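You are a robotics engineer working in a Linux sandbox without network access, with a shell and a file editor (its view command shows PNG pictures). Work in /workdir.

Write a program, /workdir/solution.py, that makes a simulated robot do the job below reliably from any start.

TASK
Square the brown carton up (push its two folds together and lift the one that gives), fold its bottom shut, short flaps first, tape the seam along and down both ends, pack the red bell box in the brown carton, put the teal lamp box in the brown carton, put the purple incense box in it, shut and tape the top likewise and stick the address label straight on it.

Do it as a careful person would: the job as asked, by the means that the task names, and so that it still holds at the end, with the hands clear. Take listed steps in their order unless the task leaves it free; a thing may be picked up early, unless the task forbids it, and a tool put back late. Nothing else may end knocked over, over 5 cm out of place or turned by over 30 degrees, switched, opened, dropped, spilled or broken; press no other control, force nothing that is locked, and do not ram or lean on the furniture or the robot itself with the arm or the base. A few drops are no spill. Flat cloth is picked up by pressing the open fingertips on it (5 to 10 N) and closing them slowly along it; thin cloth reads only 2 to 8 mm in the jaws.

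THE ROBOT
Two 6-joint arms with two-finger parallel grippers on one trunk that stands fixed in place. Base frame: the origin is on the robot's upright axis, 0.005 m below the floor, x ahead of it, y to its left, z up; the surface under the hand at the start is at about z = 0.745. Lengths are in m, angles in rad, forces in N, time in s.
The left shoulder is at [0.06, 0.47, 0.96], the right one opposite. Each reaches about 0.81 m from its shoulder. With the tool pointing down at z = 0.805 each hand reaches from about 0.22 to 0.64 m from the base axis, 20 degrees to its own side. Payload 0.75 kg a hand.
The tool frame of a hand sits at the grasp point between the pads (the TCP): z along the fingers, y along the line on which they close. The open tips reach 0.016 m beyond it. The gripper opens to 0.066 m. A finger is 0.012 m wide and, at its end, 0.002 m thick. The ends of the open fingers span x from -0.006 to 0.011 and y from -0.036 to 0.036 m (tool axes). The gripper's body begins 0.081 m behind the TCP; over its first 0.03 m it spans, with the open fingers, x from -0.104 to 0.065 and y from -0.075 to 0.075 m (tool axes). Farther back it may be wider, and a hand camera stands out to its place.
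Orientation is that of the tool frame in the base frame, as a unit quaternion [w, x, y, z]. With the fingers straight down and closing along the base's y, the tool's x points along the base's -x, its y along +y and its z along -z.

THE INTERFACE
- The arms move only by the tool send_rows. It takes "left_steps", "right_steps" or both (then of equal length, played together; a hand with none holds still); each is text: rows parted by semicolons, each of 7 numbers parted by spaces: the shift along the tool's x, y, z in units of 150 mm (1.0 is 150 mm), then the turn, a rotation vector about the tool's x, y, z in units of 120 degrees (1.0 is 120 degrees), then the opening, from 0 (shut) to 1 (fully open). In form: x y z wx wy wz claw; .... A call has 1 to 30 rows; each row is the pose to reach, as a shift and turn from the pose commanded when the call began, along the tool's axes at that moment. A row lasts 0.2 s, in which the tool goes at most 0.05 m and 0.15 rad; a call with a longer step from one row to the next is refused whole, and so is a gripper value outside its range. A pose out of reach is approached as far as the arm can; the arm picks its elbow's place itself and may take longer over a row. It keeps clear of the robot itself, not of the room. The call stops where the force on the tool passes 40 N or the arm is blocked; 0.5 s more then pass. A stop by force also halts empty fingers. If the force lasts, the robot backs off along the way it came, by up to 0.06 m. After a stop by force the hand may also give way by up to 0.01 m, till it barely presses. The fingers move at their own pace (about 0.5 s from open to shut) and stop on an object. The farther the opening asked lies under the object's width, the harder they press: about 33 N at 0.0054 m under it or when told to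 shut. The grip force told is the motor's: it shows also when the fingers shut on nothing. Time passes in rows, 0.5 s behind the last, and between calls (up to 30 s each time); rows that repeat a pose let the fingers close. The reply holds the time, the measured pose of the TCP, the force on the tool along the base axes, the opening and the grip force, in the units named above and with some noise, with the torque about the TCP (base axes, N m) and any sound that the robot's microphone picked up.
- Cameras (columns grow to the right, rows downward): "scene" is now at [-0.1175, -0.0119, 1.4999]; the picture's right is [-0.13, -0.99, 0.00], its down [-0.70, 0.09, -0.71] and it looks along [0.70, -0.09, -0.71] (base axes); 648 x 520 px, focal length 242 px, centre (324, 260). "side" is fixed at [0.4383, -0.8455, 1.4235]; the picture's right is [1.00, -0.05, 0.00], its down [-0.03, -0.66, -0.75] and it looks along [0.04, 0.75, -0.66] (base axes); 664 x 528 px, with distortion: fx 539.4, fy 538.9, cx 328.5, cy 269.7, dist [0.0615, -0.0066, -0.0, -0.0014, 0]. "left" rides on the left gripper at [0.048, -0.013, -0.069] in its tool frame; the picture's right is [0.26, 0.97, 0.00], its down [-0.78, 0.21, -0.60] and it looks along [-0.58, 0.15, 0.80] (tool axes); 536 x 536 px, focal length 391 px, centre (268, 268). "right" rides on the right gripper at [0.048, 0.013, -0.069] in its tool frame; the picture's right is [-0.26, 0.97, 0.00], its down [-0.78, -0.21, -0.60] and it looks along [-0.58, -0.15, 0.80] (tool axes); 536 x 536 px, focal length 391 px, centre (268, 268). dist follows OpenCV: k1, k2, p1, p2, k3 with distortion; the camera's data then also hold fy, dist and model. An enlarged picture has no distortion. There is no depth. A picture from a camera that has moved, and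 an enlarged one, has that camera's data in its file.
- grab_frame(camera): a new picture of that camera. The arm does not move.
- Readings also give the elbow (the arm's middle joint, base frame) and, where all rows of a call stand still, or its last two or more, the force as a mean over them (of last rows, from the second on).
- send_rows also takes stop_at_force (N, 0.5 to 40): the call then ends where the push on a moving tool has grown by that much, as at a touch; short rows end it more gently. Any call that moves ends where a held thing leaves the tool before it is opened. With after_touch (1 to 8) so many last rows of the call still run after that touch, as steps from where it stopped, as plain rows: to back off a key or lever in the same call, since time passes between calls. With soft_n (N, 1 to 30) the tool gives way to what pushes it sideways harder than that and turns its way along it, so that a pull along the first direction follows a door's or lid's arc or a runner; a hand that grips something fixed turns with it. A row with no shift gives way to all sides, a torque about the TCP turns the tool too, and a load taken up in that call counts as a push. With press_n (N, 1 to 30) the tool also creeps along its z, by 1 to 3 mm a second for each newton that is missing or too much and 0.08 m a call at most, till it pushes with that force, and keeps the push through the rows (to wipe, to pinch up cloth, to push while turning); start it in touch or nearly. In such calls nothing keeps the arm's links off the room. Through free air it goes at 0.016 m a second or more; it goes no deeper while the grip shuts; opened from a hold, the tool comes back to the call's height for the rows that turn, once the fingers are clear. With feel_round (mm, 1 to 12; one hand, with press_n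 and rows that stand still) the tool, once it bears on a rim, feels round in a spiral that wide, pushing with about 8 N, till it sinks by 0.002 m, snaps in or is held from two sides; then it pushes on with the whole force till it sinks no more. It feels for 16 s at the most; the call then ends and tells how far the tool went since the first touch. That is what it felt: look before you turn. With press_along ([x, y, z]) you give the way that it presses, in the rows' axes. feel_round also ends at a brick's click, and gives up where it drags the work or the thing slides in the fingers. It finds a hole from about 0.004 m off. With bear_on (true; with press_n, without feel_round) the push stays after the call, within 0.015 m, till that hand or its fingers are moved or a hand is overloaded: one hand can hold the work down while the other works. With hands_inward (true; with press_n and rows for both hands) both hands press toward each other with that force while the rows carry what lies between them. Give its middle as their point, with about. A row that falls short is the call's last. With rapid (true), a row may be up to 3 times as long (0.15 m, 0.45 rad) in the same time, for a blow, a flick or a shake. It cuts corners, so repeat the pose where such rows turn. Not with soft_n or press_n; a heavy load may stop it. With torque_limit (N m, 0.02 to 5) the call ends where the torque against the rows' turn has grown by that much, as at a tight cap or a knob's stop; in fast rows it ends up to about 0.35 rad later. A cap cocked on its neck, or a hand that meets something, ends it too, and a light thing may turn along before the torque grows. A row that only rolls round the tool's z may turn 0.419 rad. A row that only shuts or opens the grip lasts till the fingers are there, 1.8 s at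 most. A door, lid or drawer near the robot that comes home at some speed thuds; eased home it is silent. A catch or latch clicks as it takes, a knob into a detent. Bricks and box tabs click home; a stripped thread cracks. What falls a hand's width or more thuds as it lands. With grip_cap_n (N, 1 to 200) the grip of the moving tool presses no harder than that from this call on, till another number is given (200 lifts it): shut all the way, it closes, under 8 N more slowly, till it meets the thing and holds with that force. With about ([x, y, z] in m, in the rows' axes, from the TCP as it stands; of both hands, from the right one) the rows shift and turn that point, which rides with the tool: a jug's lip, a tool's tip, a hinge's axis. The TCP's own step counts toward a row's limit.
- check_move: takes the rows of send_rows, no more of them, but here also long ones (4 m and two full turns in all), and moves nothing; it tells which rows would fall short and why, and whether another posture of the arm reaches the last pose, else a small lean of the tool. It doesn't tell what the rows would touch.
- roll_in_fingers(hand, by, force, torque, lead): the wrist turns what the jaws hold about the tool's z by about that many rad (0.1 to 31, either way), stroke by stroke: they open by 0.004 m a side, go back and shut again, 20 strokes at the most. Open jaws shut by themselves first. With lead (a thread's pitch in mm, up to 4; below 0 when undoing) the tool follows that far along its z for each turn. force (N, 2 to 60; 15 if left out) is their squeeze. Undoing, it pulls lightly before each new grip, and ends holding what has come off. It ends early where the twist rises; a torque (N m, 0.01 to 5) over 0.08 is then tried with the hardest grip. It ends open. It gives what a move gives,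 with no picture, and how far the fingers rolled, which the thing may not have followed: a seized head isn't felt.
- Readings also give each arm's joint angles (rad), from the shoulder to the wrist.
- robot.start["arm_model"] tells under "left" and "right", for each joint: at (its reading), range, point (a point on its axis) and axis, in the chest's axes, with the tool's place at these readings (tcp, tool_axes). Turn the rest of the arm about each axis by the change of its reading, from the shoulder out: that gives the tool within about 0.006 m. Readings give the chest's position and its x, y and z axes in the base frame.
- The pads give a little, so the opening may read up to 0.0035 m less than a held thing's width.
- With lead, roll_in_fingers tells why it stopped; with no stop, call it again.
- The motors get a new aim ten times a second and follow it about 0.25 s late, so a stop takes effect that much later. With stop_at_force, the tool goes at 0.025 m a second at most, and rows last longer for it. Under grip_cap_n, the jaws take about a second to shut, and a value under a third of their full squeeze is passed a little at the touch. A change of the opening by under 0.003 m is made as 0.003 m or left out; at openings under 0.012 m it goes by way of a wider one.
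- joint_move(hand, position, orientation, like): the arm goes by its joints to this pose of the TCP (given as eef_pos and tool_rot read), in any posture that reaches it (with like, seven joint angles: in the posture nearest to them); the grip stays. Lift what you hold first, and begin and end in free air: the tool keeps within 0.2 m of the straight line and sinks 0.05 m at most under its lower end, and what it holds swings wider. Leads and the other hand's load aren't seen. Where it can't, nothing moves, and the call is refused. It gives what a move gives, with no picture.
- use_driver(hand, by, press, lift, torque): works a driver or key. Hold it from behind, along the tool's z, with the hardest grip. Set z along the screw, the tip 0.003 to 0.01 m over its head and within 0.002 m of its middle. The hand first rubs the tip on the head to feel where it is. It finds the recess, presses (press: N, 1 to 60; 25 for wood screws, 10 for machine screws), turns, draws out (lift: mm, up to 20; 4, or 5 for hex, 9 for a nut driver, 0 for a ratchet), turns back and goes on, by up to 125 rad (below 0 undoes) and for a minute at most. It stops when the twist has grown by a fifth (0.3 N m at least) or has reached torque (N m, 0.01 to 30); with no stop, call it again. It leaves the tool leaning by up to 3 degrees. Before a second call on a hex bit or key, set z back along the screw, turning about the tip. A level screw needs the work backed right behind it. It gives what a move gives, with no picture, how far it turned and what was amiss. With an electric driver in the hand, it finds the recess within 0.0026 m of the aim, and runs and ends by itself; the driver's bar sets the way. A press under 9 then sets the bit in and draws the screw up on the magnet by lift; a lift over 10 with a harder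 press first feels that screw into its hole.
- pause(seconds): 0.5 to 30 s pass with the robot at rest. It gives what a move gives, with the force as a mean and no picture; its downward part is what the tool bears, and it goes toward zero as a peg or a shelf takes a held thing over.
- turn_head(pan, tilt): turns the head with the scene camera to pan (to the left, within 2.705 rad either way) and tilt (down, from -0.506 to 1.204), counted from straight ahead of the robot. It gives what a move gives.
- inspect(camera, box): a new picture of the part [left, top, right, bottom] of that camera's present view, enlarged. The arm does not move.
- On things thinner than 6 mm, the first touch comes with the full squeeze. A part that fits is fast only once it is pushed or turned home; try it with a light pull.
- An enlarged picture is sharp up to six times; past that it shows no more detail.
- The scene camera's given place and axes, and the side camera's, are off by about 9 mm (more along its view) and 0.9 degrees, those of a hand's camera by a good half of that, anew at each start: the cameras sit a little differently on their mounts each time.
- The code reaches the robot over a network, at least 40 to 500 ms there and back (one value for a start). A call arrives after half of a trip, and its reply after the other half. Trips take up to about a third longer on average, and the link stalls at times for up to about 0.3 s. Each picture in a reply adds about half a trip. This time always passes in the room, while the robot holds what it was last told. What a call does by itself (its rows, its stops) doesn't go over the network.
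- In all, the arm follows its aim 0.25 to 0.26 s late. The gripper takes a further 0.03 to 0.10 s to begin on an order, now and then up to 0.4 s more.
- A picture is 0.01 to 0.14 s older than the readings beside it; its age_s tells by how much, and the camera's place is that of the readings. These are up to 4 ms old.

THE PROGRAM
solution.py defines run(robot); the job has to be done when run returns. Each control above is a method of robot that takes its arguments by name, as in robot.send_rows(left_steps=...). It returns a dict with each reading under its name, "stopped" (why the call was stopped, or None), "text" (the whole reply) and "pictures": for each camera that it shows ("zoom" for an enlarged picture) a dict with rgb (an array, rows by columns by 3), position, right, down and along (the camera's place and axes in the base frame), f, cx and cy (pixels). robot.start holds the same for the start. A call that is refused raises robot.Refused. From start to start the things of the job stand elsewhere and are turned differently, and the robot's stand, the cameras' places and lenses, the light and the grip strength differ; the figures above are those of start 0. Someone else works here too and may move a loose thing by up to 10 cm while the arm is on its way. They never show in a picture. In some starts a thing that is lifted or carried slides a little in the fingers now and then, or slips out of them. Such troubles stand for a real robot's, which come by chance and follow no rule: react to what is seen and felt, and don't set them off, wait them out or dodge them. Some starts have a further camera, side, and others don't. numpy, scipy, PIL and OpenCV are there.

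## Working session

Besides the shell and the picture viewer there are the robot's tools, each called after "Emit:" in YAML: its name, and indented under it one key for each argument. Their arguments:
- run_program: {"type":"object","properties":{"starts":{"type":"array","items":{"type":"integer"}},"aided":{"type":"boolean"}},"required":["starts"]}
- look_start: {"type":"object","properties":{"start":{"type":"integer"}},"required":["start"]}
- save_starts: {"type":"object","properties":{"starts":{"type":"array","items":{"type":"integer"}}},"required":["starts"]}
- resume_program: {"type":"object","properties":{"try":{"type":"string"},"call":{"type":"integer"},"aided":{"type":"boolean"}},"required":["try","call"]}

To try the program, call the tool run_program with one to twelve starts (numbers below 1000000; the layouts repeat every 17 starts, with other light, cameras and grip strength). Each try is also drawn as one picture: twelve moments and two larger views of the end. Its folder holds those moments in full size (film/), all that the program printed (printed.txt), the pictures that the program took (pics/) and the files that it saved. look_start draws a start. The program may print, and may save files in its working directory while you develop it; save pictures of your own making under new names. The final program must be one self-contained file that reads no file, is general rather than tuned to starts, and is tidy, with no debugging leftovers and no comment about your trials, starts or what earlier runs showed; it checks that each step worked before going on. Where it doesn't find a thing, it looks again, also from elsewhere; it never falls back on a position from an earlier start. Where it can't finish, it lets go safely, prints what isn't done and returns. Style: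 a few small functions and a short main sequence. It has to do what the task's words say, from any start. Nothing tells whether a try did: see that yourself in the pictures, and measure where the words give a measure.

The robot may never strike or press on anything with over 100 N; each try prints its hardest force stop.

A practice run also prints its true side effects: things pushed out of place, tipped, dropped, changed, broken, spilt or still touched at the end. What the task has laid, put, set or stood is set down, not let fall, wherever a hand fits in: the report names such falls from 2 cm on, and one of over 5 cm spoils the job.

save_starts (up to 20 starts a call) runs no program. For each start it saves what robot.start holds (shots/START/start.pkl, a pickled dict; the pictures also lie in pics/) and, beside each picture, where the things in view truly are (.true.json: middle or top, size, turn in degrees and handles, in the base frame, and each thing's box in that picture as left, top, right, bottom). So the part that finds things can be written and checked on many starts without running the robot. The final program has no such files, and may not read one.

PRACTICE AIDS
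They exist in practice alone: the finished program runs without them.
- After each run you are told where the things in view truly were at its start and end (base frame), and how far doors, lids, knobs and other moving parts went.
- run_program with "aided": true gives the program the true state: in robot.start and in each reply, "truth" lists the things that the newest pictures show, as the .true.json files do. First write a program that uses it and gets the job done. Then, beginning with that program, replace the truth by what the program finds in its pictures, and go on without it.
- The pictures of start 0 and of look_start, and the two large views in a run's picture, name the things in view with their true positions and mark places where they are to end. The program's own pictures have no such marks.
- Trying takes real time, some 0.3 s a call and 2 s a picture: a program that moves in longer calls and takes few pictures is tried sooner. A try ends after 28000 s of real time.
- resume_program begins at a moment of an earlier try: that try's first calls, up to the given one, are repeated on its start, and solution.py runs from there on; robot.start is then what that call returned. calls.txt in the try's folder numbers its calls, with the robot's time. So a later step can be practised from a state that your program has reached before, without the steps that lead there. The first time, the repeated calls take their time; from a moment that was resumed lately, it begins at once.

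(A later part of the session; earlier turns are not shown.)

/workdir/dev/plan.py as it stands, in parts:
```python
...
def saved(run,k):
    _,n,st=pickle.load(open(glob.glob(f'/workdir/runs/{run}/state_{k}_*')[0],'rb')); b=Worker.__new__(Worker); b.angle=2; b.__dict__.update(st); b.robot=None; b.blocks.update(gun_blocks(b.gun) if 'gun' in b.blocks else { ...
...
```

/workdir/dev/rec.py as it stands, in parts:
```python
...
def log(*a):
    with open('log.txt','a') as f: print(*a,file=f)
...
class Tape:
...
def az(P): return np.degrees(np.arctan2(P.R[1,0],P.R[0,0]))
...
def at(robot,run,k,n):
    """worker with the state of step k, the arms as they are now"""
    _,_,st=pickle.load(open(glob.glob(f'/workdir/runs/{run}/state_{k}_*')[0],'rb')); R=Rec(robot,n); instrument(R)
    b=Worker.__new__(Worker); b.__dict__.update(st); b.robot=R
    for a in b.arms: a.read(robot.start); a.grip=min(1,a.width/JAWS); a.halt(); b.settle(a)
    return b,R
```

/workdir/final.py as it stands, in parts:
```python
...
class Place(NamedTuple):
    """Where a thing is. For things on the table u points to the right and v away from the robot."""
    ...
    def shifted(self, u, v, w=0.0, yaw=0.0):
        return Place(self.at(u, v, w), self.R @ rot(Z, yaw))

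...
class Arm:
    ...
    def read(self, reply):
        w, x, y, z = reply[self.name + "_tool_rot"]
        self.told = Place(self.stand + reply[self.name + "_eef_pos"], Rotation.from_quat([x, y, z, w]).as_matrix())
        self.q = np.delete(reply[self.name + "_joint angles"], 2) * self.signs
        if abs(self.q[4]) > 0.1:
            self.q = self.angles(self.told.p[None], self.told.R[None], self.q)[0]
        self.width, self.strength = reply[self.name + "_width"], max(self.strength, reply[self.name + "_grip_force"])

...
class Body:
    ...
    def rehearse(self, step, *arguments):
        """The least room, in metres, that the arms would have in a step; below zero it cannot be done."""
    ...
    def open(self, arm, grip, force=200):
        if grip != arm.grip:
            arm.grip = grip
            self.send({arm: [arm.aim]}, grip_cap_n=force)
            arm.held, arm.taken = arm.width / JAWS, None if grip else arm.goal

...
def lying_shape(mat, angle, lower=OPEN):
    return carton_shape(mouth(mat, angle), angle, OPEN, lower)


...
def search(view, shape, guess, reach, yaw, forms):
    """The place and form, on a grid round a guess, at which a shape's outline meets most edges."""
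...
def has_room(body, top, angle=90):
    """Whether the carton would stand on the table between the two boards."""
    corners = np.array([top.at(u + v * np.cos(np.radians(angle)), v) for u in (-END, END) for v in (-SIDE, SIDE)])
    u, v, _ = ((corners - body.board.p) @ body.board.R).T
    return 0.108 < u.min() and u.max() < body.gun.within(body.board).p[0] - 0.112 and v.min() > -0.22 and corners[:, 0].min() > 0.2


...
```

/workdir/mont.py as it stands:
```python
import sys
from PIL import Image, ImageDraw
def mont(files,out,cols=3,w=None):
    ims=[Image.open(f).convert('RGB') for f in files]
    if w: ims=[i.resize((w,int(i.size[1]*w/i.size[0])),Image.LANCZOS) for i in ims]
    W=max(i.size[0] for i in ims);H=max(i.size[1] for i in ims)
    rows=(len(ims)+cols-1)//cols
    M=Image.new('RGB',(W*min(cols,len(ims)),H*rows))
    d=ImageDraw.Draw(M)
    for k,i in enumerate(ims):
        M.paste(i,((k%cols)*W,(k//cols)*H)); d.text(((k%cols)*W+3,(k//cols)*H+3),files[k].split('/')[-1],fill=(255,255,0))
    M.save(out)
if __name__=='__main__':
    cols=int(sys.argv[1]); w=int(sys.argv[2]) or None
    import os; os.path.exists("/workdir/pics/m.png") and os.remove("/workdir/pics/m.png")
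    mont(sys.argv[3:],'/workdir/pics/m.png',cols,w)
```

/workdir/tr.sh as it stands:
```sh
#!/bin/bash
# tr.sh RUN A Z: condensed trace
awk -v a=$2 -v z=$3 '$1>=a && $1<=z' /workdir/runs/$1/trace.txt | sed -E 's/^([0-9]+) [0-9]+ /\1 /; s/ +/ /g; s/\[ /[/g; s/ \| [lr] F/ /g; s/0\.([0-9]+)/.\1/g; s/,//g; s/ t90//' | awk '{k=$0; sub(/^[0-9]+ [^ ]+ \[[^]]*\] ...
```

```bash
cd /workdir && cat > solution.py <<'E'
import sys; sys.path.insert(0,'/workdir/dev')
from rec import *
def run(robot):
    r=robot.inspect(camera='scene',box=[200,150,450,370])
    for k in ('left_eef_pos','right_eef_pos','right_tool_rot','right_width','right_grip_force','right_wrist_force','left_wrist_force'): log(k,r.get(k,robot.start.get(k)))
    for c in ('right','left','scene'):
        r=robot.grab_frame(camera=c)
    for t in r['truth']:
        if 'gun' in t['name'] or 'wall' in t['name'] or t['name']=='brown carton': log(t)
E
python3 mont.py 3 500 runs/111_start77/p/{224,225,226,247,248}.png; sed -n '/^class Worker/,/^def calib/p' dev/sight.py
```

```text
class Worker(Body):
    """The body with its cameras, and what it knows of how they sit on their mounts."""

    def __init__(self, robot):
        super().__init__(robot)
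        self.mounts = {camera: np.zeros(6) for camera in ("scene", "left", "right")}
        self.recover([])
        self.call("turn_head", pan=-0.2, tilt=0.9)
        self.wide = self.take("grab_frame", camera="scene")
        self.lenses = {arm.name: self.take("grab_frame", camera=arm.name).place.within(arm.told) for arm in self.arms}

    def take(self, control, **arguments):
        """A picture with its camera's place as told."""
        picture, = self.call(control, **arguments)["pictures"].values()
        axes = Rotation.from_matrix(np.column_stack([picture["right"], picture["down"], picture["along"]])).as_matrix()
        return View(Place(np.array(picture["position"]), axes), picture["f"],
                    np.array([picture["cx"], picture["cy"]]) - 0.5, picture["rgb"])

    def lens(self, arm, q):
        """Where a hand's camera truly is at these readings of the joints."""
        return Place(*arm.chain(q + arm.offsets)[:2]) @ self.lenses[arm.name].nudged(self.mounts[arm.name])

    def corrected(self, view):
        return view._replace(place=self.wide.place.nudged(self.mounts["scene"]) @ view.place.within(self.wide.place))

    def zoom(self, blocks, margin):
        """An enlarged picture of some blocks from the head, short of the platform's edge."""
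        corners = [middle + axes @ ((half + margin) * signs) for middle, axes, half in blocks
                   for signs in itertools.product((-1, 1), repeat=3)]
        pixels, size = self.wide.pixels(np.array(corners)), np.array(self.wide.rgb.shape[1::-1])
        half = size / 2 * np.clip((np.ptp(pixels, axis=0) / size).max(), 0.15, 1)
        middle = np.clip((pixels.min(axis=0) + pixels.max(axis=0)) / 2, half, size - half)
        view = self.take("inspect", camera="scene", box=np.r_[middle - half, middle + half].astype(int).tolist())
        return self.corrected(view).beyond(BASE.at(0.183 if self.mounts["scene"].any() else 0.197, 0, 0.833))

    def peek(self, arm, blocks, _):
        """A picture from a hand's camera, which goes over the blocks for it if that hand is free."""
        before, free = arm.target, arm.grip > 0 and not arm.push.any()
        for q in self.viewpoints(arm, blocks[0][0], int(free)):
            self.swing(arm, q)
        view = self.take("grab_frame", camera=arm.name)._replace(place=self.lens(arm, arm.q))
        if free:
            self.swing(arm, before)
        return view

    def viewpoints(self, arm, target, count):
        """Joint angles, far apart from each other, at which a hand's camera looks at a point."""
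        chance, hand, found = np.random.default_rng(1), BASE.within(self.lenses[arm.name]), []
        for _ in range(500):
            sight = rot(Z, chance.uniform(0, 360)) @ rot(X, chance.uniform(0, 45)) @ -Z
            p, R = Place(target - chance.uniform(0.33, 0.44) * sight, frame(sight, X)).turned(Z, chance.uniform(0, 360)) @ hand
            q = arm.posture([Way(p, R, 1)])[None]
            if arm.room(p[None], R[None], q) > 0.02 and self.gaps(arm, q) > 0.06 and abs(q[0, 4]) > 0.3:
                found.append(q[0])
        chosen, weights = [arm.target], np.array([3, 3, 3, 1, 2, 0.7])
        for _ in range(min(count, len(found))):
            chosen.append(max(found, key=lambda q: norm(weights * (chosen - q)).min()))
        return sorted(chosen[1:], key=lambda q: q[5])

    def fit(self, view, shape, guess, reach, yaw, forms=((),), free=range(6)):
        """A shape's place and form near a guess, the share of its outline that the picture bears out, and the edges."""
        balls = [ball for arm in self.arms for centres, radii in [arm.balls(arm.q[None] + arm.offsets, loaded=False)]
                 for ball in zip(centres[0], radii)]
        hiders = [block for name, block in self.blocks.items() if name in ("platform", "feeder", *ITEMS)]
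        hiders += [(centre, np.eye(3), np.full(3, 0.8 * radius)) for centre, radius in balls
                   if (centre - view.place.p) @ view.place.R[:, 2] > 1.5 * radius]
        fit = refine(view, shape, *search(view, shape, guess, reach, yaw, forms), hiders, free)
        if len(free) == 3 and fit[1] < 0.85:
            with suppress(Failed):
                unmoved = refine(view, shape, guess, forms[0], hiders, free)
                doubt = 0.1 if norm(fit[0][0].p - guess.p) > 0.025 else 0
                fit = unmoved if unmoved[1] > max(0.55, fit[1] - doubt) else fit
        return fit

    def sees(self, shape, guess, reach, yaw):
        """Whether a shape is plainly to be seen at a place."""
        return not self.robot or self.fit(self.zoom(shape(guess), reach), shape, guess, reach, yaw, free=(0, 1, 5))[1] > 0.7

    def find(self, name, shape, guess, reach, yaw, forms=((),), hue=None, free=(0, 1, 5)):
        """A thing's place and form. Where it is not near the guess, look farther round, then from the hands."""
        if not self.robot:
            return guess, *forms[0]
        blocks, fits = [block for form in forms for block in shape(guess, *form)], {0: None}
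        for more, look in enumerate([self.zoom, self.zoom, partial(self.peek, self.right), partial(self.peek, self.left)]):
            reach, yaw = (max(reach, 0.12), max(yaw, 30)) if more else (reach, yaw)
            with suppress(Failed):
                view = look(blocks, 0.7 * reach)
                found, share, _ = self.fit(view.only(hue) if hue else view, shape, guess, reach, yaw, forms, free)
                fits[share] = found
            if max(fits) > (0.52 if more else 0.62):
                return fits[max(fits)]
        raise Failed(f"the {name} is not to be seen")


# ---------------------------------------------------------------- calibration

def fit_flat(body, view, mat):
    """The share and edges of the flat carton in a picture whose camera may be off, most of all along its view."""
    fits = [body.fit(view, flat_shape, mat.shifted(0, 0, height), 0.06, 9) for height in np.linspace(-0.04, 0.04, 9)]
    return max(fits, key=lambda fit: fit[1])[1:]


def sightings(body, arm, mat):
    """The flat carton's edges as a hand's camera sees them from several sides."""
    for q in body.viewpoints(arm, mat.at(WIDE, 0), 9):
        body.swing(arm, q)
        view = body.take("grab_frame", camera=arm.name)
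        with suppress(Failed):
            share, edges = fit_flat(body, view, mat)
            if share > 0.45:
                yield arm, arm.q, view, edges
    body.park(arm)


def calibrate(body, mat):
```

View /workdir/pics/m.png

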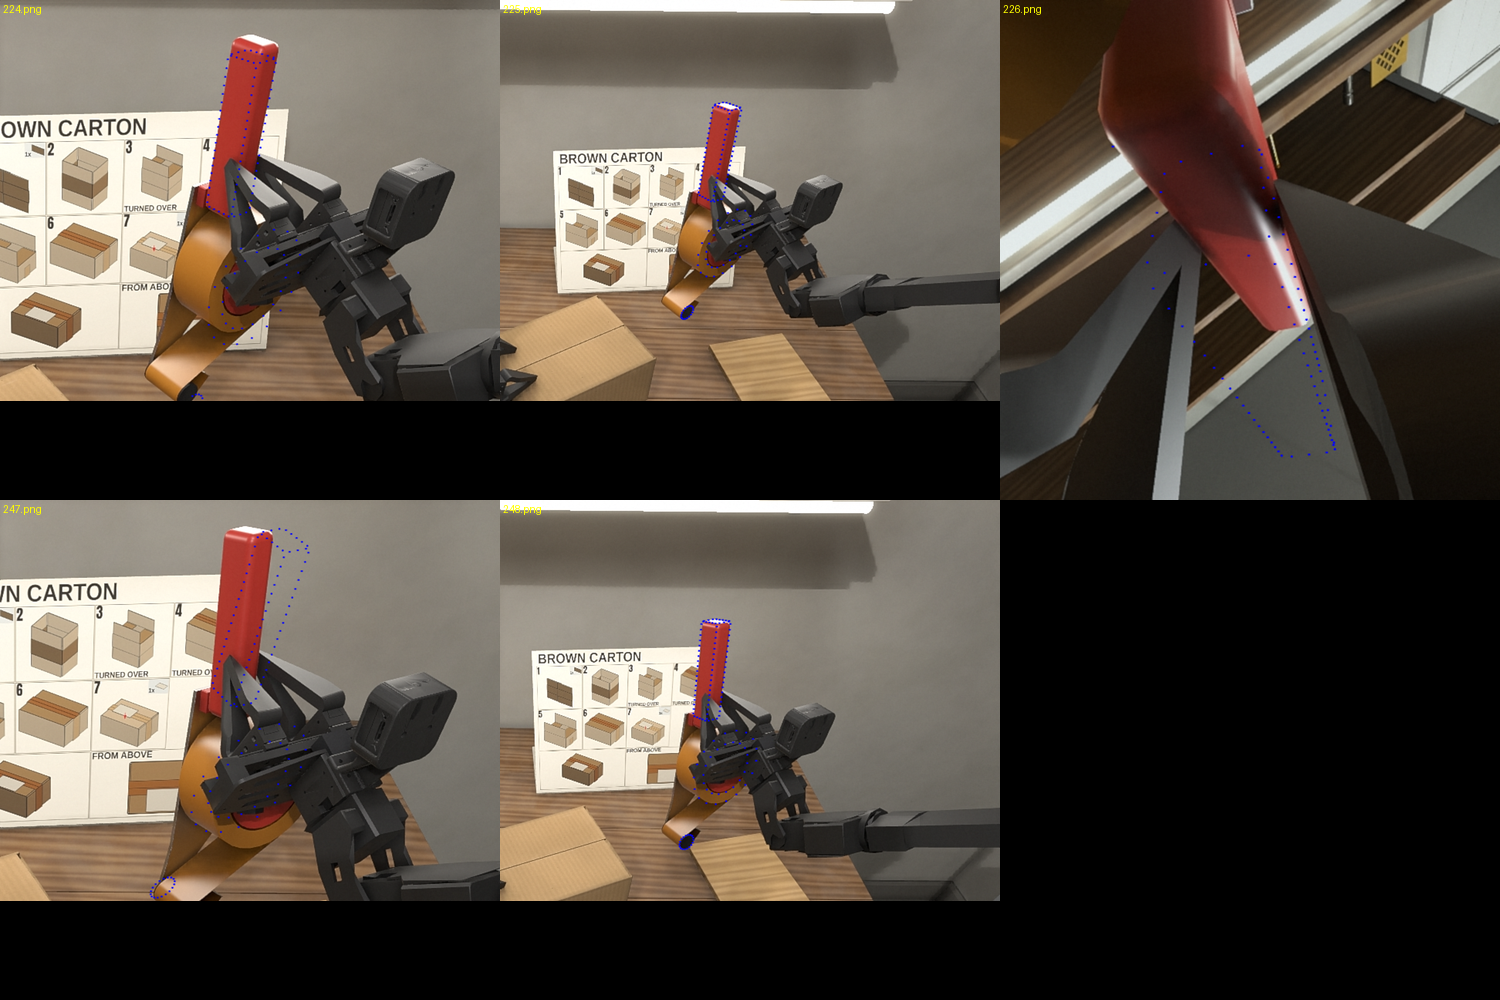

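Emit:
resume_program:
  try: "110_start77"
  call: 250
  aided: true

```text
start 77: the program ran to its end; ended at 829 s after 4 calls; force stops 0; side effects: order gun is still touched; picture: runs/112_start77/film.png
truly, at the start (base frame, m): brown carton middle [0.419, -0.1, 0.742], turned -97.0 degrees; red bell box middle [0.601, 0.188, 0.79], turned -102.0 degrees; brown carton inside top [0.375, -0.094, 0.829], turned -97.0 degrees; teal lamp box middle [0.58, 0.09, 0.782], turned -102.0 degrees; purple incense box middle [0.674, 0.121, 0.77], turned -102.0 degrees; address label middle [0.454, 0.169, 0.828], turned -102.0 degrees; label feeder middle [0.479, 0.163, 0.79], turned -102.0 degrees; brown carton front bottom flap middle [0.326, -0.088, 0.742], turned to 0.0 degrees (shut 90.0, open 0.0); brown carton back bottom flap middle [0.304, -0.256, 0.752], turned to 0.0 degrees (shut 90.0, open 0.0); brown carton left bottom flap middle [0.334, -0.053, 0.749], turned to 0.0 degrees (shut 90.0, open 0.0); brown carton back wall middle [0.397, -0.268, 0.752], turned to 178.0 degrees (shut 90.0, open 0.0); brown carton left wall middle [0.424, -0.065, 0.749], turned to 2.0 degrees (shut 90.0, open 0.0); brown carton right bottom flap middle [0.304, -0.291, 0.745], turned to -0.0 degrees (shut 90.0, open 0.0); brown carton right wall middle [0.393, -0.303, 0.745], turned to 2.0 degrees (shut 90.0, open 0.0); order board middle [0.547, 0.149, 0.746], turned -102.0 degrees; brown carton front top flap middle [0.512, -0.112, 0.742], turned to 0.0 degrees (shut 90.0, open 0.0)
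truly, at the end (base frame, m): brown carton middle [0.344, -0.178, 0.877], turned -72.0 degrees; red bell box middle [0.601, 0.188, 0.79], turned -102.0 degrees; brown carton inside top [0.427, -0.151, 0.922], turned -72.0 degrees; teal lamp box middle [0.58, 0.09, 0.782], turned -102.0 degrees; purple incense box middle [0.674, 0.121, 0.77], turned -102.0 degrees; address label middle [0.454, 0.169, 0.828], turned -102.0 degrees; brown carton left bottom flap middle [0.402, -0.078, 0.924], turned to 90.0 degrees (shut 90.0, open 0.0); red tape gun middle [0.334, 0.077, 1.007], turned -68.0 degrees; brown carton left wall middle [0.39, -0.037, 0.877], turned to 88.7 degrees (shut 90.0, open 0.0); brown carton back bottom flap middle [0.47, -0.141, 0.927], turned to 90.3 degrees (shut 90.0, open 0.0); brown carton back wall middle [0.511, -0.127, 0.877], turned to 91.3 degrees (shut 90.0, open 0.0); brown carton front bottom flap middle [0.385, -0.164, 0.927], turned to 90.3 degrees (shut 90.0, open 0.0); brown carton left top flap middle [0.39, -0.036, 0.787], turned to -0.8 degrees (shut 90.0, open 0.0); brown carton back top flap middle [0.51, -0.128, 0.783], turned to 1.4 degrees (shut 90.0, open 0.0); brown carton right bottom flap middle [0.453, -0.227, 0.923], turned to 91.1 degrees (shut 90.0, open 0.0); label feeder middle [0.479, 0.163, 0.79], turned -102.0 degrees
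truly, parts that move: brown carton front bottom flap turns from 90 (shut) to 0 (open) degrees: 0 at the start, -0.8 to 90.3 on the way, 90.3 at the end; brown carton back bottom flap turns from 90 (shut) to 0 (open) degrees: 0 at the start, -13.8 to 90.3 on the way, 90.3 at the end; brown carton left bottom flap turns from 90 (shut) to 0 (open) degrees: 0 at the start, 0 to 105.2 on the way, 90 at the end; brown carton back wall turns from 90 (shut) to 0 (open) degrees: 178 at the start, 45 to 178 on the way, 91.3 at the end; brown carton left wall turns from 90 (shut) to 0 (open) degrees: 2 at the start, 2 to 135 on the way, 88.7 at the end; brown carton right bottom flap turns from 90 (shut) to 0 (open) degrees: -0 at the start, -0 to 150.1 on the way, 91.1 at the end; brown carton right wall turns from 90 (shut) to 0 (open) degrees: 2 at the start, 2 to 135 on the way, 88.7 at the end; brown carton front top flap turns from 90 (shut) to 0 (open) degrees: 0 at the start, 0 to 7.8 on the way, 1.2 at the end
```

```bash
cd /workdir && cat runs/112_start77/log.txt | cut -c1-330; ls runs/112_start77/pics | tail; python3 mont.py 3 500 $(ls runs/112_start77/pics/*.png | tail -4 | head -3); grep -n "def gun_shape" -A12 dev/sight.py; grep -n "^ROLL\|^GUN" dev/sight.py
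```

```text
left_eef_pos [0.4676, -0.0266, 0.9416]
right_eef_pos [0.3259, 0.131, 1.0121]
right_tool_rot [0.746, -0.454, 0.412, -0.26]
right_width 0.0216
right_grip_force 33.1
right_wrist_force [2.9, 20.5, -11.5]
left_wrist_force [8.9, -7.9, 1.7]
{'name': 'brown carton', 'centre': [0.344, -0.178, 0.877], 'size': [0.24, 0.101, 0.004], 'yaw': -72.0, 'tilt': 90, 'foot_top_z': [0.826, 0.928]}
{'name': 'red tape gun', 'centre': [0.334, 0.077, 1.007], 'size': [0.307, 0.125, 0.058], 'yaw': -68.0, 'tilt': 102, 'foot_top_z': [0.887, 1.128], 'handles': [[0.303, 0.165, 1.027]]}
{'name': 'brown carton left wall', 'centre': [0.39, -0.037, 0.877], 'moves': 'turns', 'axis': [0.0, 0.0, 1.0], 'pivot': [0.472, -0.014, 0.877], 'now': 88.7, 'shut_open': [90.0, 0.0]}
{'name': 'brown carton back wall', 'centre': [0.511, -0.127, 0.877], 'moves': 'turns', 'axis': [0.0, 0.0, 1.0], 'pivot': [0.546, -0.242, 0.877], 'now': 91.3, 'shut_open': [90.0, 0.0]}
289_zoom.json
289_zoom.png
290_right.json
290_right.png
291_left.json
291_left.png
292_scene.json
292_scene.png
82:def gun_shape(gun):
83-    face = gun.shifted(*ROLL + 0.024 * Z)
84-    return [gun.block((-0.058, -0.01, -0.015), (0.058, 0.01, 0.015)), *ring(face, 0.0542), *ring(face, 0.0382),
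85-            *ring(gun.shifted(*ROLLER + 0.027 * Z), ROLLER_RADIUS)]
86-
87-
88-# ---------------------------------------------------------------- sight
89-
90-class View(NamedTuple):
91-    """A picture with its camera (axes right, down, along), and masks for the pixels that matter and that are hidden."""
92-    place: Place
93-    f: float
94-    centre: np.ndarray
12:ROLL, ROLLER, ROLLER_RADIUS = np.array([0.131, 0.0255, 0]), np.array([0.234, -0.033, 0]), 0.0125
```

View /workdir/pics/m.png

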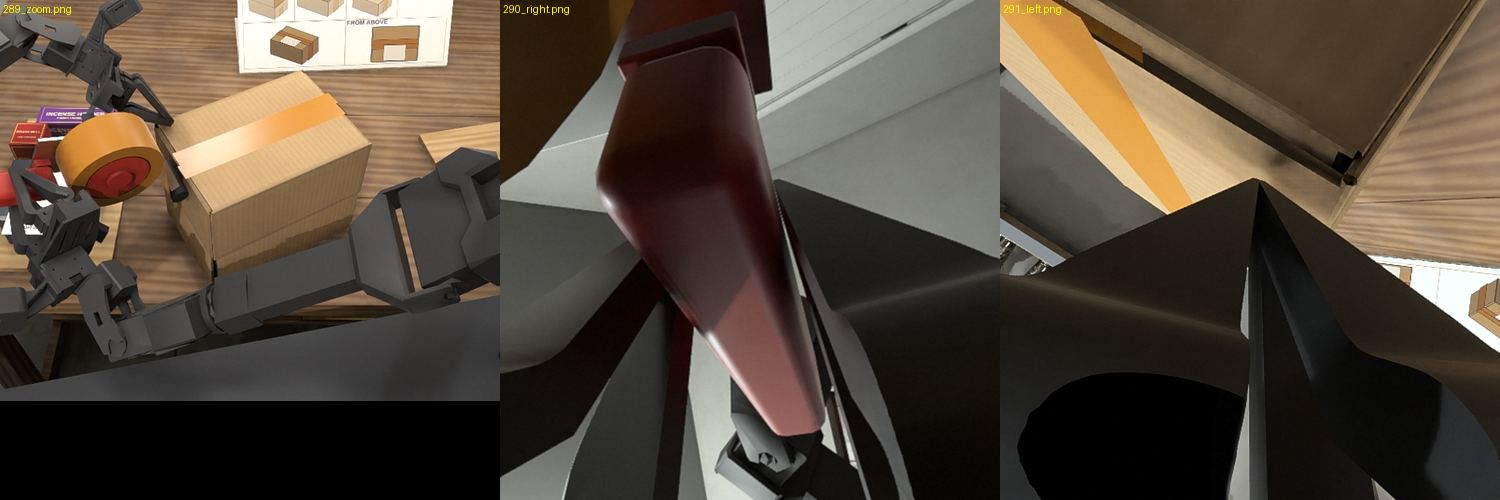

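```bash
cd /workdir && cat > /tmp/w/lp.py <<'E'
import sys; sys.path.insert(0,'/workdir/dev')
from plan import *
import re
for run in sys.argv[1:]:
    run=run.split('/')[-1]; L=open(f'/workdir/runs/{run}/log.txt').read(); T=Tape(run); n0=int(re.search(r'call (\d+)',L)[1]) if L.startswith('resume') else 0
    for m in re.finditer(r'chose tape_left_end (\[.*?\]) room (-?\d+).*?\n((?:\[\d+\] (?:rips|roll).*\n)+)',L):
        ns=[int(x) for x in re.findall(r'\[(\d+)\] rips',m[3])]; a,z=T.all[ns[0]-n0][2],T.all[ns[-1]-n0][2]
        cs=[[t['centre'] for t in T.all[i-n0][2].get('truth',[]) if t['name']=='brown carton'] for i in (ns[0]-3,ns[-1])]
        print(run,m[1],m[2],len(ns),'LF',np.round(a['left_wrist_force']).astype(int),'z',round(1000*(a['left_eef_pos'][2]-cs[0][0][2]-.052)) if cs[0] else '','slid',np.round(1000*np.subtract(cs[1][0],cs[0][0]))[:2] if all(cs) else '')
E
python3 /tmp/w/lp.py runs/111_* runs/109_* runs/107_* 2>&1 | tail -32
```

```text
111_start77 [-12, -0.085, 27, 30] 5 4 LF [ 8  5 31] z 10 slid [ 0. -3.]
111_start77 [0, -0.07, 35, 38] 8 5 LF [-9 12 27] z 12 slid [ 0. -1.]
111_start84 [0, -0.07, 35, 38] 25 6 LF [-7 13 27] z 15 slid [-1.  0.]
111_start84 [12, -0.07, 43, 38] 10 7 LF [-12  17  27] z 16 slid [0. 0.]
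109_start6 [0, -0.07, 35, 30] 12 7 LF [-16  20  27] z -1 slid [-1. -2.]
109_start6 [0, -0.085, 35, 38] 12 7 LF [-15  16  28] z 2 slid [0. 0.]
109_start60 [-12, -0.07, 35, 38] 8 5 LF [ 8  0 29] z 11 slid [0. 0.]
109_start60 [-6, -0.07, 35, 38] 7 4 LF [-14  15  25] z 12 slid [0. 0.]
109_start61 [0, -0.07, 35, 38] 19 9 LF [ 9 -2 31] z 9 slid [ 0. -1.]
109_start61 [0, -0.07, 27, 30] 16 5 LF [-11  19  29] z 9 slid [0. 0.]
109_start65 [0, -0.07, 35, 38] 16 7 LF [ 6 -1 29] z 23 slid [ 0. -1.]
109_start65 [0, -0.07, 35, 38] 14 9 LF [-6  8 25] z 22 slid [1. 0.]
109_start72 [0, -0.07, 35, 38] 12 14 LF [ 4  1 28] z 14 slid [ 0. -3.]
109_start72 [0, -0.07, 27, 30] 11 9 LF [-2  8 27] z 13 slid [0. 0.]
107_start65 [0, -0.07, 35, 30] 12 10 LF [ 6  2 30] z 22 slid [ 0. -1.]
107_start65 [0, -0.07, 35, 38] 13 11 LF [-10  13  26] z 23 slid [0. 0.]
107_start67 [0, -0.07, 35, 38] 13 6 LF [-10  16  25] z 16 slid [-1. -1.]
107_start72 [-12, -0.07, 35, 38] 9 14 LF [ 1  4 28] z 14 slid [0. 0.]
107_start72 [0, -0.07, 35, 38] 10 16 LF [ 0  7 27] z 14 slid [0. 0.]
107_start72 [0, -0.07, 35, 38] 11 11 LF [-10  14  27] z 14 slid [0. 0.]
```

```bash
cd /workdir && cat > solution.py <<'E'
import sys; sys.path.insert(0,'/workdir/dev')
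from rec import *
def run(robot):
    log(robot.start['text'])
    pickle.dump(robot.start,open('s.pkl','wb'))
    r=robot.inspect(camera='scene',box=[200,150,450,370])
E
./tr.sh 111_start77 262 272; python3 - <<'E'
import sys; sys.path.insert(0,'/workdir/dev')
from plan import *
T=Tape('111_start77')
for i in (266,267,268,269): print(i,T.all[i][0],T.all[i][2]['left_eef_pos'],T.all[i][2]['left_joint angles'],T.all[i][2]['time_s'])
E
```

```text
262 roll:458 [1 -1 -8] w66 [-3 -11 8] w22 [.314 -.129 .877] y-79.0 bbf=90 fbf=90 lbf=90 lw=88 rbf=90
265 tape_left_end:485 [3 -2 -4] w0 [-5 -19 0] w22 [.314 -.129 .877] y-79.0 bbf=90 fbf=90 lbf=90 lw=88 rbf=90
268 tape_left_end:485 [8 5 30] w0 [-4 -18 0] w22 [.314 -.131 .877] y-79.0 bbf=90 fbf=90 lbf=90 lw=88 rbf=90
271 roll:458 [7 2 30] w0 [-2 -4 1] w22 [.314 -.132 .877] y-79.0 bbf=90 fbf=90 lbf=90 lw=88 rbf=90
266 send_rows [0.4595, 0.0045, 0.9674] [0.593, 0.761, 0.0, 1.026, 1.058, 1.213, -1.114] 835.4
267 joint_move [0.46, 0.0035, 0.9672] [0.593, 0.764, 0.0, 1.019, 1.058, 1.215, -1.115] 836.2
268 send_rows [0.4569, -0.0007, 0.9388] [0.6, 0.794, 0.0, 1.07, 1.098, 1.169, -1.173] 838.6
269 send_rows [0.4569, -0.0008, 0.9388] [0.602, 0.794, 0.0, 1.07, 1.098, 1.168, -1.173] 844.2
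```

Emit:
resume_program:
  try: "110_start77"
  call: 241
  aided: true

```text
start 77: the program ran to its end; ended at 815 s after 1 calls; force stops 0; side effects: order gun is still touched; picture: runs/113_start77/film.png
truly, at the start (base frame, m): brown carton middle [0.419, -0.1, 0.742], turned -97.0 degrees; red bell box middle [0.601, 0.188, 0.79], turned -102.0 degrees; brown carton inside top [0.375, -0.094, 0.829], turned -97.0 degrees; teal lamp box middle [0.58, 0.09, 0.782], turned -102.0 degrees; purple incense box middle [0.674, 0.121, 0.77], turned -102.0 degrees; address label middle [0.454, 0.169, 0.828], turned -102.0 degrees; label feeder middle [0.479, 0.163, 0.79], turned -102.0 degrees; brown carton front bottom flap middle [0.326, -0.088, 0.742], turned to 0.0 degrees (shut 90.0, open 0.0); brown carton back bottom flap middle [0.304, -0.256, 0.752], turned to 0.0 degrees (shut 90.0, open 0.0); brown carton left bottom flap middle [0.334, -0.053, 0.749], turned to 0.0 degrees (shut 90.0, open 0.0); brown carton back wall middle [0.397, -0.268, 0.752], turned to 178.0 degrees (shut 90.0, open 0.0); brown carton left wall middle [0.424, -0.065, 0.749], turned to 2.0 degrees (shut 90.0, open 0.0); brown carton right bottom flap middle [0.304, -0.291, 0.745], turned to -0.0 degrees (shut 90.0, open 0.0); brown carton right wall middle [0.393, -0.303, 0.745], turned to 2.0 degrees (shut 90.0, open 0.0); order board middle [0.547, 0.149, 0.746], turned -102.0 degrees; brown carton front top flap middle [0.512, -0.112, 0.742], turned to 0.0 degrees (shut 90.0, open 0.0)
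truly, at the end (base frame, m): brown carton middle [0.336, -0.15, 0.877], turned -72.0 degrees; red bell box middle [0.601, 0.188, 0.79], turned -102.0 degrees; brown carton inside top [0.419, -0.123, 0.922], turned -72.0 degrees; teal lamp box middle [0.58, 0.09, 0.782], turned -102.0 degrees; purple incense box middle [0.674, 0.121, 0.77], turned -102.0 degrees; address label middle [0.454, 0.169, 0.828], turned -102.0 degrees; brown carton left bottom flap middle [0.395, -0.05, 0.924], turned to 90.0 degrees (shut 90.0, open 0.0); red tape gun middle [0.325, 0.086, 1.052], turned -64.0 degrees; brown carton back bottom flap middle [0.462, -0.113, 0.927], turned to 90.3 degrees (shut 90.0, open 0.0); brown carton back wall middle [0.503, -0.1, 0.877], turned to 91.3 degrees (shut 90.0, open 0.0); brown carton left wall middle [0.383, -0.009, 0.877], turned to 88.7 degrees (shut 90.0, open 0.0); brown carton front bottom flap middle [0.377, -0.137, 0.927], turned to 90.3 degrees (shut 90.0, open 0.0); brown carton right bottom flap middle [0.444, -0.2, 0.923], turned to 91.3 degrees (shut 90.0, open 0.0); brown carton left top flap middle [0.382, -0.008, 0.787], turned to -0.8 degrees (shut 90.0, open 0.0); brown carton back top flap middle [0.501, -0.101, 0.783], turned to 2.0 degrees (shut 90.0, open 0.0); brown carton right wall middle [0.457, -0.241, 0.877], turned to 88.7 degrees (shut 90.0, open 0.0)
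truly, parts that move: brown carton front bottom flap turns from 90 (shut) to 0 (open) degrees: 0 at the start, -0.8 to 90.3 on the way, 90.3 at the end; brown carton back bottom flap turns from 90 (shut) to 0 (open) degrees: 0 at the start, -13.8 to 90.3 on the way, 90.3 at the end; brown carton left bottom flap turns from 90 (shut) to 0 (open) degrees: 0 at the start, 0 to 105.2 on the way, 90 at the end; brown carton back wall turns from 90 (shut) to 0 (open) degrees: 178 at the start, 45 to 178 on the way, 91.3 at the end; brown carton left wall turns from 90 (shut) to 0 (open) degrees: 2 at the start, 2 to 135 on the way, 88.7 at the end; brown carton right bottom flap turns from 90 (shut) to 0 (open) degrees: -0 at the start, -0 to 150.1 on the way, 91.3 at the end; brown carton right wall turns from 90 (shut) to 0 (open) degrees: 2 at the start, 2 to 135 on the way, 88.7 at the end; brown carton front top flap turns from 90 (shut) to 0 (open) degrees: 0 at the start, 0 to 7.8 on the way, 1.2 at the end
```

```bash
cd /workdir && cat runs/113_start77/log.txt | cut -c1-250
```

```text
time_s: 814.0
left_eef_pos: [0.4676, -0.0257, 0.9394]
left_tool_rot: [0.155, 0.576, 0.694, -0.403]
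left_wrist_force: [18.6, -7.9, 33.6]
left_ft_torque: [0.25, 0.4, -0.32]
left_width: 0.0
left_grip_force: 26.0
left_joint angles: [0.651, 0.932, 0.0, 0.728, 0.885, 1.264, -0.923]
left_elbow: [0.2797, 0.303, 1.091]
right_eef_pos: [0.3138, 0.1358, 1.0743]
right_tool_rot: [0.79, -0.379, 0.447, -0.179]
right_wrist_force: [-3.7, -19.7, -1.7]
right_ft_torque: [0.49, -0.08, -0.14]
right_width: 0.0216
right_grip_force: 33.1
right_joint angles: [1.407, 0.768, 0.0, 1.223, 0.972, -1.166, -1.843]
right_elbow: [0.1009, -0.2221, 1.135]
left joints allow a turn about the tool's z of: [2.094, -3.84]
chest position: [-0.0003, 0.0004, 0.96]
chest axes: [[1.0, 0.0, 0.0005], [0.0, 1.0, -0.0003], [-0.0005, 0.0003, 1.0]]
head pan, tilt: [-0.199, 0.902]
```

```bash
cd /workdir && cat > /tmp/w/le3.py <<'E'
import sys,re
for run in sys.argv[1:]:
    try: L=open(f'{run}/log.txt').read()
    except: continue
    for m in re.finditer(r'((?:\[\d+\] rips.*\n){1,2})\s+chose tape_left_end (\[.*?\]) room (-?\d+).*?\n((?:\[\d+\] (?:rips|roll).*\n)+)',L):
        top=re.findall(r'rips (\d+) fk \S+ \S+ true (-?\d+)',m[1])[-1]; out=[]; sn=''
        for l in m[4].split('\n'):
            if 'heard' in l: sn='('+l.split('heard: ')[1].replace('rip','r').replace('snap','S').replace(', ','')+')'
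            k=re.search(r'rips (\d+) fk \S+ (\S+) true (-?\d+),(-?\d+),(-?\d+) (\S+) .* w([\d.]+)',l)
            if k: out.append(f"{-int(k[5])}"+(f"*{k[1]}{sn}w{k[7]}" if int(k[1]) else '')); sn=''
        print(run[5:],'top',*top,'|',*out[:-1])
E
python3 /tmp/w/le3.py runs/111_* runs/109_* runs/108_* runs/107_*; python3 /tmp/w/le3.py runs/10[0-5]_* | grep S
```

```text
111_start77 top 2 -107 | 11 18*1w21.9 43*2w21.9
111_start77 top 2 -107 | 10 15 16*1w21.9 42*2w22.1
111_start84 top 1 -112 | 19 21 24 27*1w26.6 52*1w28.0
111_start84 top 1 -111 | 14 18 24 25 28*1w26.2 51*2(rSr)w27.3
109_start6 top 5 -111 | 9 14 18 21 26*1w24.1 55*1w25.3
109_start6 top 5 -111 | 11 16 16 17 16*1w23.5 42*1w24.0
109_start60 top 5 -111 | 11 15 20*1w21.9 44*2w21.9
109_start60 top 6 -109 | 15 20*1w21.9 44*1w21.9
109_start61 top 5 -112 | 6 11 13 17 21 25 28*1w25.4 52*1w27.1
109_start61 top 5 -116 | 23 34 33*1w25.1 54*2(rSr)w26.4
109_start65 top 5 -112 | 16 21 22 24 25*1w27.2 45*1w28.5
109_start65 top 5 -108 | 8 13 13 16 19 20 24*1w26.5 42*1w27.2
109_start72 top 5 -115 | 8 8 11 10 11 14 17 19 20 27 23 22*1w28.8 40*1w29.2
109_start72 top 5 -108 | 13 19 21 23 22 18 18*1w28.6 39*1w29.0
108_start38 top 5 -123 |
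108_start38 top 5 -116 |
108_start6 top 5 -116 |
108_start65 top 5 -114 |
108_start65 top 5 -115 |
108_start65 top 5 -120 |
108_start65 top 5 -112 |
108_start72 top 4 -113 |
108_start72 top 5 -118 |
108_start72 top 4 -108 |
108_start72 top 5 -110 |
108_start72 top 5 -113 |
108_start74 top 6 -107 |
107_start65 top 5 -117 |
107_start65 top 5 -125 |
107_start67 top 5 -111 |
107_start72 top 5 -118 |
107_start72 top 4 -123 |
107_start72 top 5 -123 |
```

```bash
cd /workdir && sed -i 's/k=re.search(r.rips (\\d+) fk \\S+ (\\S+) true (-?\\d+),(-?\\d+),(-?\\d+) (\\S+) .\* w(\[\\d.\]+).,l)/k=re.search(r"rips (\\d+) fk \\S+ (\\S+) true (-?\\d+),(-?\\d+),(-?\\d+) (\\S+) dh \\S+( w[\\d.]+|)",l)/; s/w{k\[7\]}/{k[7].strip()}/' /tmp/w/le3.py; python3 /tmp/w/le3.py runs/108_* runs/107_* runs/10[1-5]_* | awk '{n=NF; s=""; for(i=1;i<=n;i++) if(i<=4||$i~/\*/||$(i+1)~/\*/) s=s" "$i; print s}' | sed 's/_start/-/; s/ top//' | paste - - ; grep -n "rips" runs/111_start84/log.txt | sed -n 1,14p | cut -c1-90
```

```text
 108-38 5 -123 24 27*1 54*1	 108-38 5 -116 25 26*1 53*2(rSr)
 108-6 5 -116 21 20*1 49*1	 108-65 5 -114 25 27*1
 108-65 5 -115 27 29*1	 108-65 5 -120
 108-65 5 -112 22 22*1 49*1	 108-72 4 -113 23 26*1 55*1
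 108-72 5 -118	 108-72 4 -108
 108-72 5 -110 27 53*1	 108-72 5 -113 24 51*2
 108-74 6 -107 18 20*1 44*1	 107-65 5 -117 21 24*1 53*1
 107-65 5 -125 28 28*1 58*2(rSr)	 107-67 5 -111 11 13*1 46*2
 107-72 5 -118 27 27*1 54*1	 107-72 4 -123
 107-72 5 -123 31 30*1 59*2(rSr)	 103-51 5 -107 12 15*1 48*2
 103-51 6 -105 8 12*1 39*1	 103-52 5 -110 12 15*1 47*2
 103-52 5 -110 12 12*1 40*2	 103-53 5 -109 11 17*1 44*2
 103-53 5 -110 13 14*1 42*2	 103-54 5 -119 | 18*1 48*2
 103-54 5 -117 19 19*1 45*1	 103-55 5 -109 14 14*1 46*2
 103-55 5 -113 17 17*1 49*2	 103-56 5 -113 23 23*1 50*1
 103-56 5 -109 26 25*1 49*1	 103-57 5 -108 9 13*1 41*2
 103-57 5 -110 13 13*1	 103-58 5 -111 17 20*1 46*1
 103-59 5 -110 14 16*1 45*2	 103-59 5 -111 16 14*1 45*2
 103-60 5 -111 16 17*1 45*2	 103-61 5 -115 28 28*1 55*1
 103-61 5 -125 27 27*1 53*2(rSr)	 103-62 6 -108 13 18*1 42*2
 103-62 5 -110 18 22*1 50*1	 105-57 5 -109 12 15*1 37*2
35:[235] rips 1 fk 137,1,-37 -71 true 137,6,-45 -68 dh -3,1,3 w22.0
36:[236] rips 0 fk 132,-1,-6 -72 true 137,7,-41 -61 dh -6,0,7 w24.1
37:[237] rips 0 fk 130,-1,19 -79 true 137,5,-39 -62 dh -8,0,10 w26.2
38:[238] rips 1 fk 127,-1,84 -73 true 138,5,26 -56 dh -10,-1,9 w26.2
39:[239] rips 1 fk 109,0,29 -2 true 109,8,23 -2 dh -1,-1,-6 w21.7
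40:[241] rips 6 fk -3,2,19 -4 true -9,-2,16 -5 dh 0,0,-4 w22.0
41:[247] rips 4 fk -80,0,17 -4 true -90,-3,16 -7 dh 1,0,-4 w22.4
42:[248] rips 1 fk -101,1,17 -4 true -112,-2,16 -7 dh 1,0,-4 w22.4
44:[255] rips 0 fk -134,-13,-4 67 true -138,-8,-19 63 dh 7,-1,0 w22.7
45:[256] rips 0 fk -130,-12,3 71 true -137,-4,-21 64 dh 8,-1,1 w23.8
46:[257] rips 0 fk -125,-14,15 77 true -138,-1,-24 65 dh 10,-1,5 w24.8
47:[258] rips 1 fk -122,-14,28 82 true -138,-2,-27 66 dh 11,-1,7 w26.6
48:[259] rips 1 fk -119,-15,16 86 true -137,2,-52 66 dh 12,-1,10 w28.0
49:[260] rips 0 fk -114,-13,23 83 true -136,3,-43 63 dh 13,-1,9 w28.0
```

```bash
cd /workdir && cat > /tmp/w/su4.py <<'E'
import sys; sys.path.insert(0,'/workdir/dev')
from plan import *
import re
out=[]
for f in sorted(glob.glob('/workdir/runs/1*/state_2_*')+glob.glob('/workdir/runs/09[6-9]*/state_2_*')):
  run=f.split('/')[-2]; L=open(f'/workdir/runs/{run}/log.txt').read(); m=re.search(r"work_at \(array\(\[\s*([-\d.]+)\s*,\s*([-\d.]+)\s*\]\), \d+, 'az', (-\d+)",L)
  if not m: continue
  b=saved(run,2); spot=Place(b.board.at(float(m[1]),float(m[2]),2*HALF+FLAP),rot(Z,float(m[3])))
  goals=[spot.shifted(s,0) for s in (-.02,-.01,0,.01,.02,.03)]; goal=next((g for g in goals if has_room(b,g,b.angle)),goals[-1])
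  b.work=lying_shape(b.mat,b.angle)
  r={(o,s):max(-9,round(1000*b.rehearse(stand_up,(goal,o,s)))) for s in (14,28,38,-8,-15) for o in (0,.025,-.025,.05,-.05,.075) if abs(o-.0016*s)<.08}
  pos=max((k for k in r if k[1]>0),key=r.get); neg=max((k for k in r if k[1]<0),key=r.get)
  out.append((int(run.split('start')[1])%17,run.replace('_start','-'),*b.mat.p[:2].round(2),round(az(b.mat)),round(b.angle),*pos,'=',r[pos],*neg,'=',r[neg]))
for o in sorted(out): print(*o)
E
python3 /tmp/w/su4.py
```

```text
0 103-51 0.43 -0.25 -80 69 0.05 38 = 23 -0.05 -8 = 0
1 096-35 0.41 -0.21 -94 70 0.075 14 = 12 0.05 -8 = 14
1 097-35 0.41 -0.21 -94 69 0.05 28 = 15 0 -8 = 14
1 103-52 0.41 -0.21 -94 71 0.075 14 = 21 0.05 -8 = 23
2 103-53 0.51 -0.24 -79 70 0.05 14 = 16 -0.025 -8 = 3
3 096-37 0.46 -0.23 -83 80 0.075 14 = 23 -0.05 -15 = 5
3 097-37 0.46 -0.24 -81 89 0.075 14 = 30 -0.025 -8 = 10
3 099-37 0.46 -0.2 -83 70 0.075 14 = 27 0 -8 = 16
3 103-54 0.46 -0.2 -83 70 0.075 28 = 28 0 -8 = 17
4 103-55 0.44 -0.25 -80 69 0.025 14 = 28 -0.05 -8 = -1
4 107-72 0.45 -0.25 -80 69 0.05 14 = 17 -0.05 -8 = -8
4 108-38 0.45 -0.25 -80 72 0.025 38 = 28 -0.05 -8 = -1
4 108-72 0.44 -0.25 -80 69 0.05 14 = 17 -0.05 -8 = -8
4 109-72 0.45 -0.25 -80 68 0.075 28 = 12 0 -8 = -9
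5 096-39 0.44 -0.21 -80 69 0.075 38 = 32 -0.025 -8 = 6
5 103-56 0.44 -0.21 -78 69 0.05 38 = 30 -0.05 -8 = 6
6 096-40 0.47 -0.24 -96 71 0.075 28 = 35 0.025 -8 = 30
6 103-57 0.43 -0.24 -93 69 0.05 38 = 30 0 -8 = 25
6 108-6 0.43 -0.24 -94 70 0.075 38 = 28 0.025 -8 = 20
6 108-74 0.43 -0.23 -93 66 0.05 38 = 23 0 -8 = 16
6 109-6 0.43 -0.24 -93 70 0.05 38 = 27 -0.025 -15 = 21
7 097-41 0.43 -0.22 -79 70 0.075 38 = 22 -0.025 -8 = -2
7 099-41 0.43 -0.22 -79 69 0.075 38 = 23 -0.05 -8 = 6
7 103-58 0.49 -0.26 -79 70 0.075 14 = -2 0 -8 = -9
8 097-42 0.46 -0.26 -86 71 0.05 38 = 32 -0.05 -8 = 12
8 099-42 0.46 -0.26 -86 69 0.075 38 = 30 -0.05 -8 = 5
8 103-59 0.46 -0.26 -85 70 0.075 28 = 29 -0.05 -8 = 3
9 097-43 0.41 -0.23 -96 70 0.075 14 = 19 0.05 -8 = 21
9 103-60 0.4 -0.23 -96 70 0.075 14 = 15 0.05 -8 = 17
9 109-60 0.41 -0.23 -97 71 0.075 14 = 8 0.025 -15 = 11
9 111-77 0.4 -0.22 -97 71 0.075 14 = 19 0.025 -15 = 22
10 097-44 0.43 -0.25 -69 68 0 28 = 14 0 -8 = -9
10 103-61 0.43 -0.24 -69 67 0 28 = 16 0 -8 = -9
10 109-61 0.43 -0.24 -69 67 0 28 = 17 0 -8 = -9
10 111-78 0.46 -0.31 -68 88 0.075 38 = 8 0.05 -15 = 11
11 096-45 0.39 -0.26 -103 73 0 14 = 32 -0.025 -8 = 30
11 097-45 0.39 -0.26 -103 73 0 14 = 31 -0.025 -8 = 30
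11 099-45 0.39 -0.26 -103 72 0.025 14 = 29 -0.025 -15 = 29
11 103-62 0.39 -0.26 -102 72 0 28 = 23 -0.025 -8 = 21
12 096-46 0.39 -0.3 -91 72 0 14 = 20 -0.05 -8 = 20
13 099-47 0.43 -0.28 -88 71 0 38 = 25 -0.05 -8 = 20
14 099-48 0.43 -0.24 -100 72 0.075 38 = 30 0.025 -8 = 22
14 107-65 0.43 -0.24 -99 70 0.075 38 = 34 0 -8 = 26
14 108-65 0.43 -0.24 -100 70 0.075 38 = 33 0.025 -8 = 24
14 109-65 0.43 -0.24 -99 71 0.075 38 = 32 0.025 -8 = 26
15 099-49 0.48 -0.28 -87 71 0.05 14 = 36 -0.05 -8 = 19
16 099-50 0.33 -0.32 -94 72 0 14 = -2 -0.025 -8 = -2
16 107-67 0.35 -0.32 -93 72 -0.05 14 = 2 -0.05 -8 = 1
16 108-67 0.34 -0.32 -94 71 0 14 = 0 -0.025 -8 = 0
16 109-67 0.38 -0.31 -94 71 -0.05 14 = 11 -0.05 -8 = 10
16 111-84 0.38 -0.31 -95 70 0 14 = 16 -0.05 -8 = 16
```

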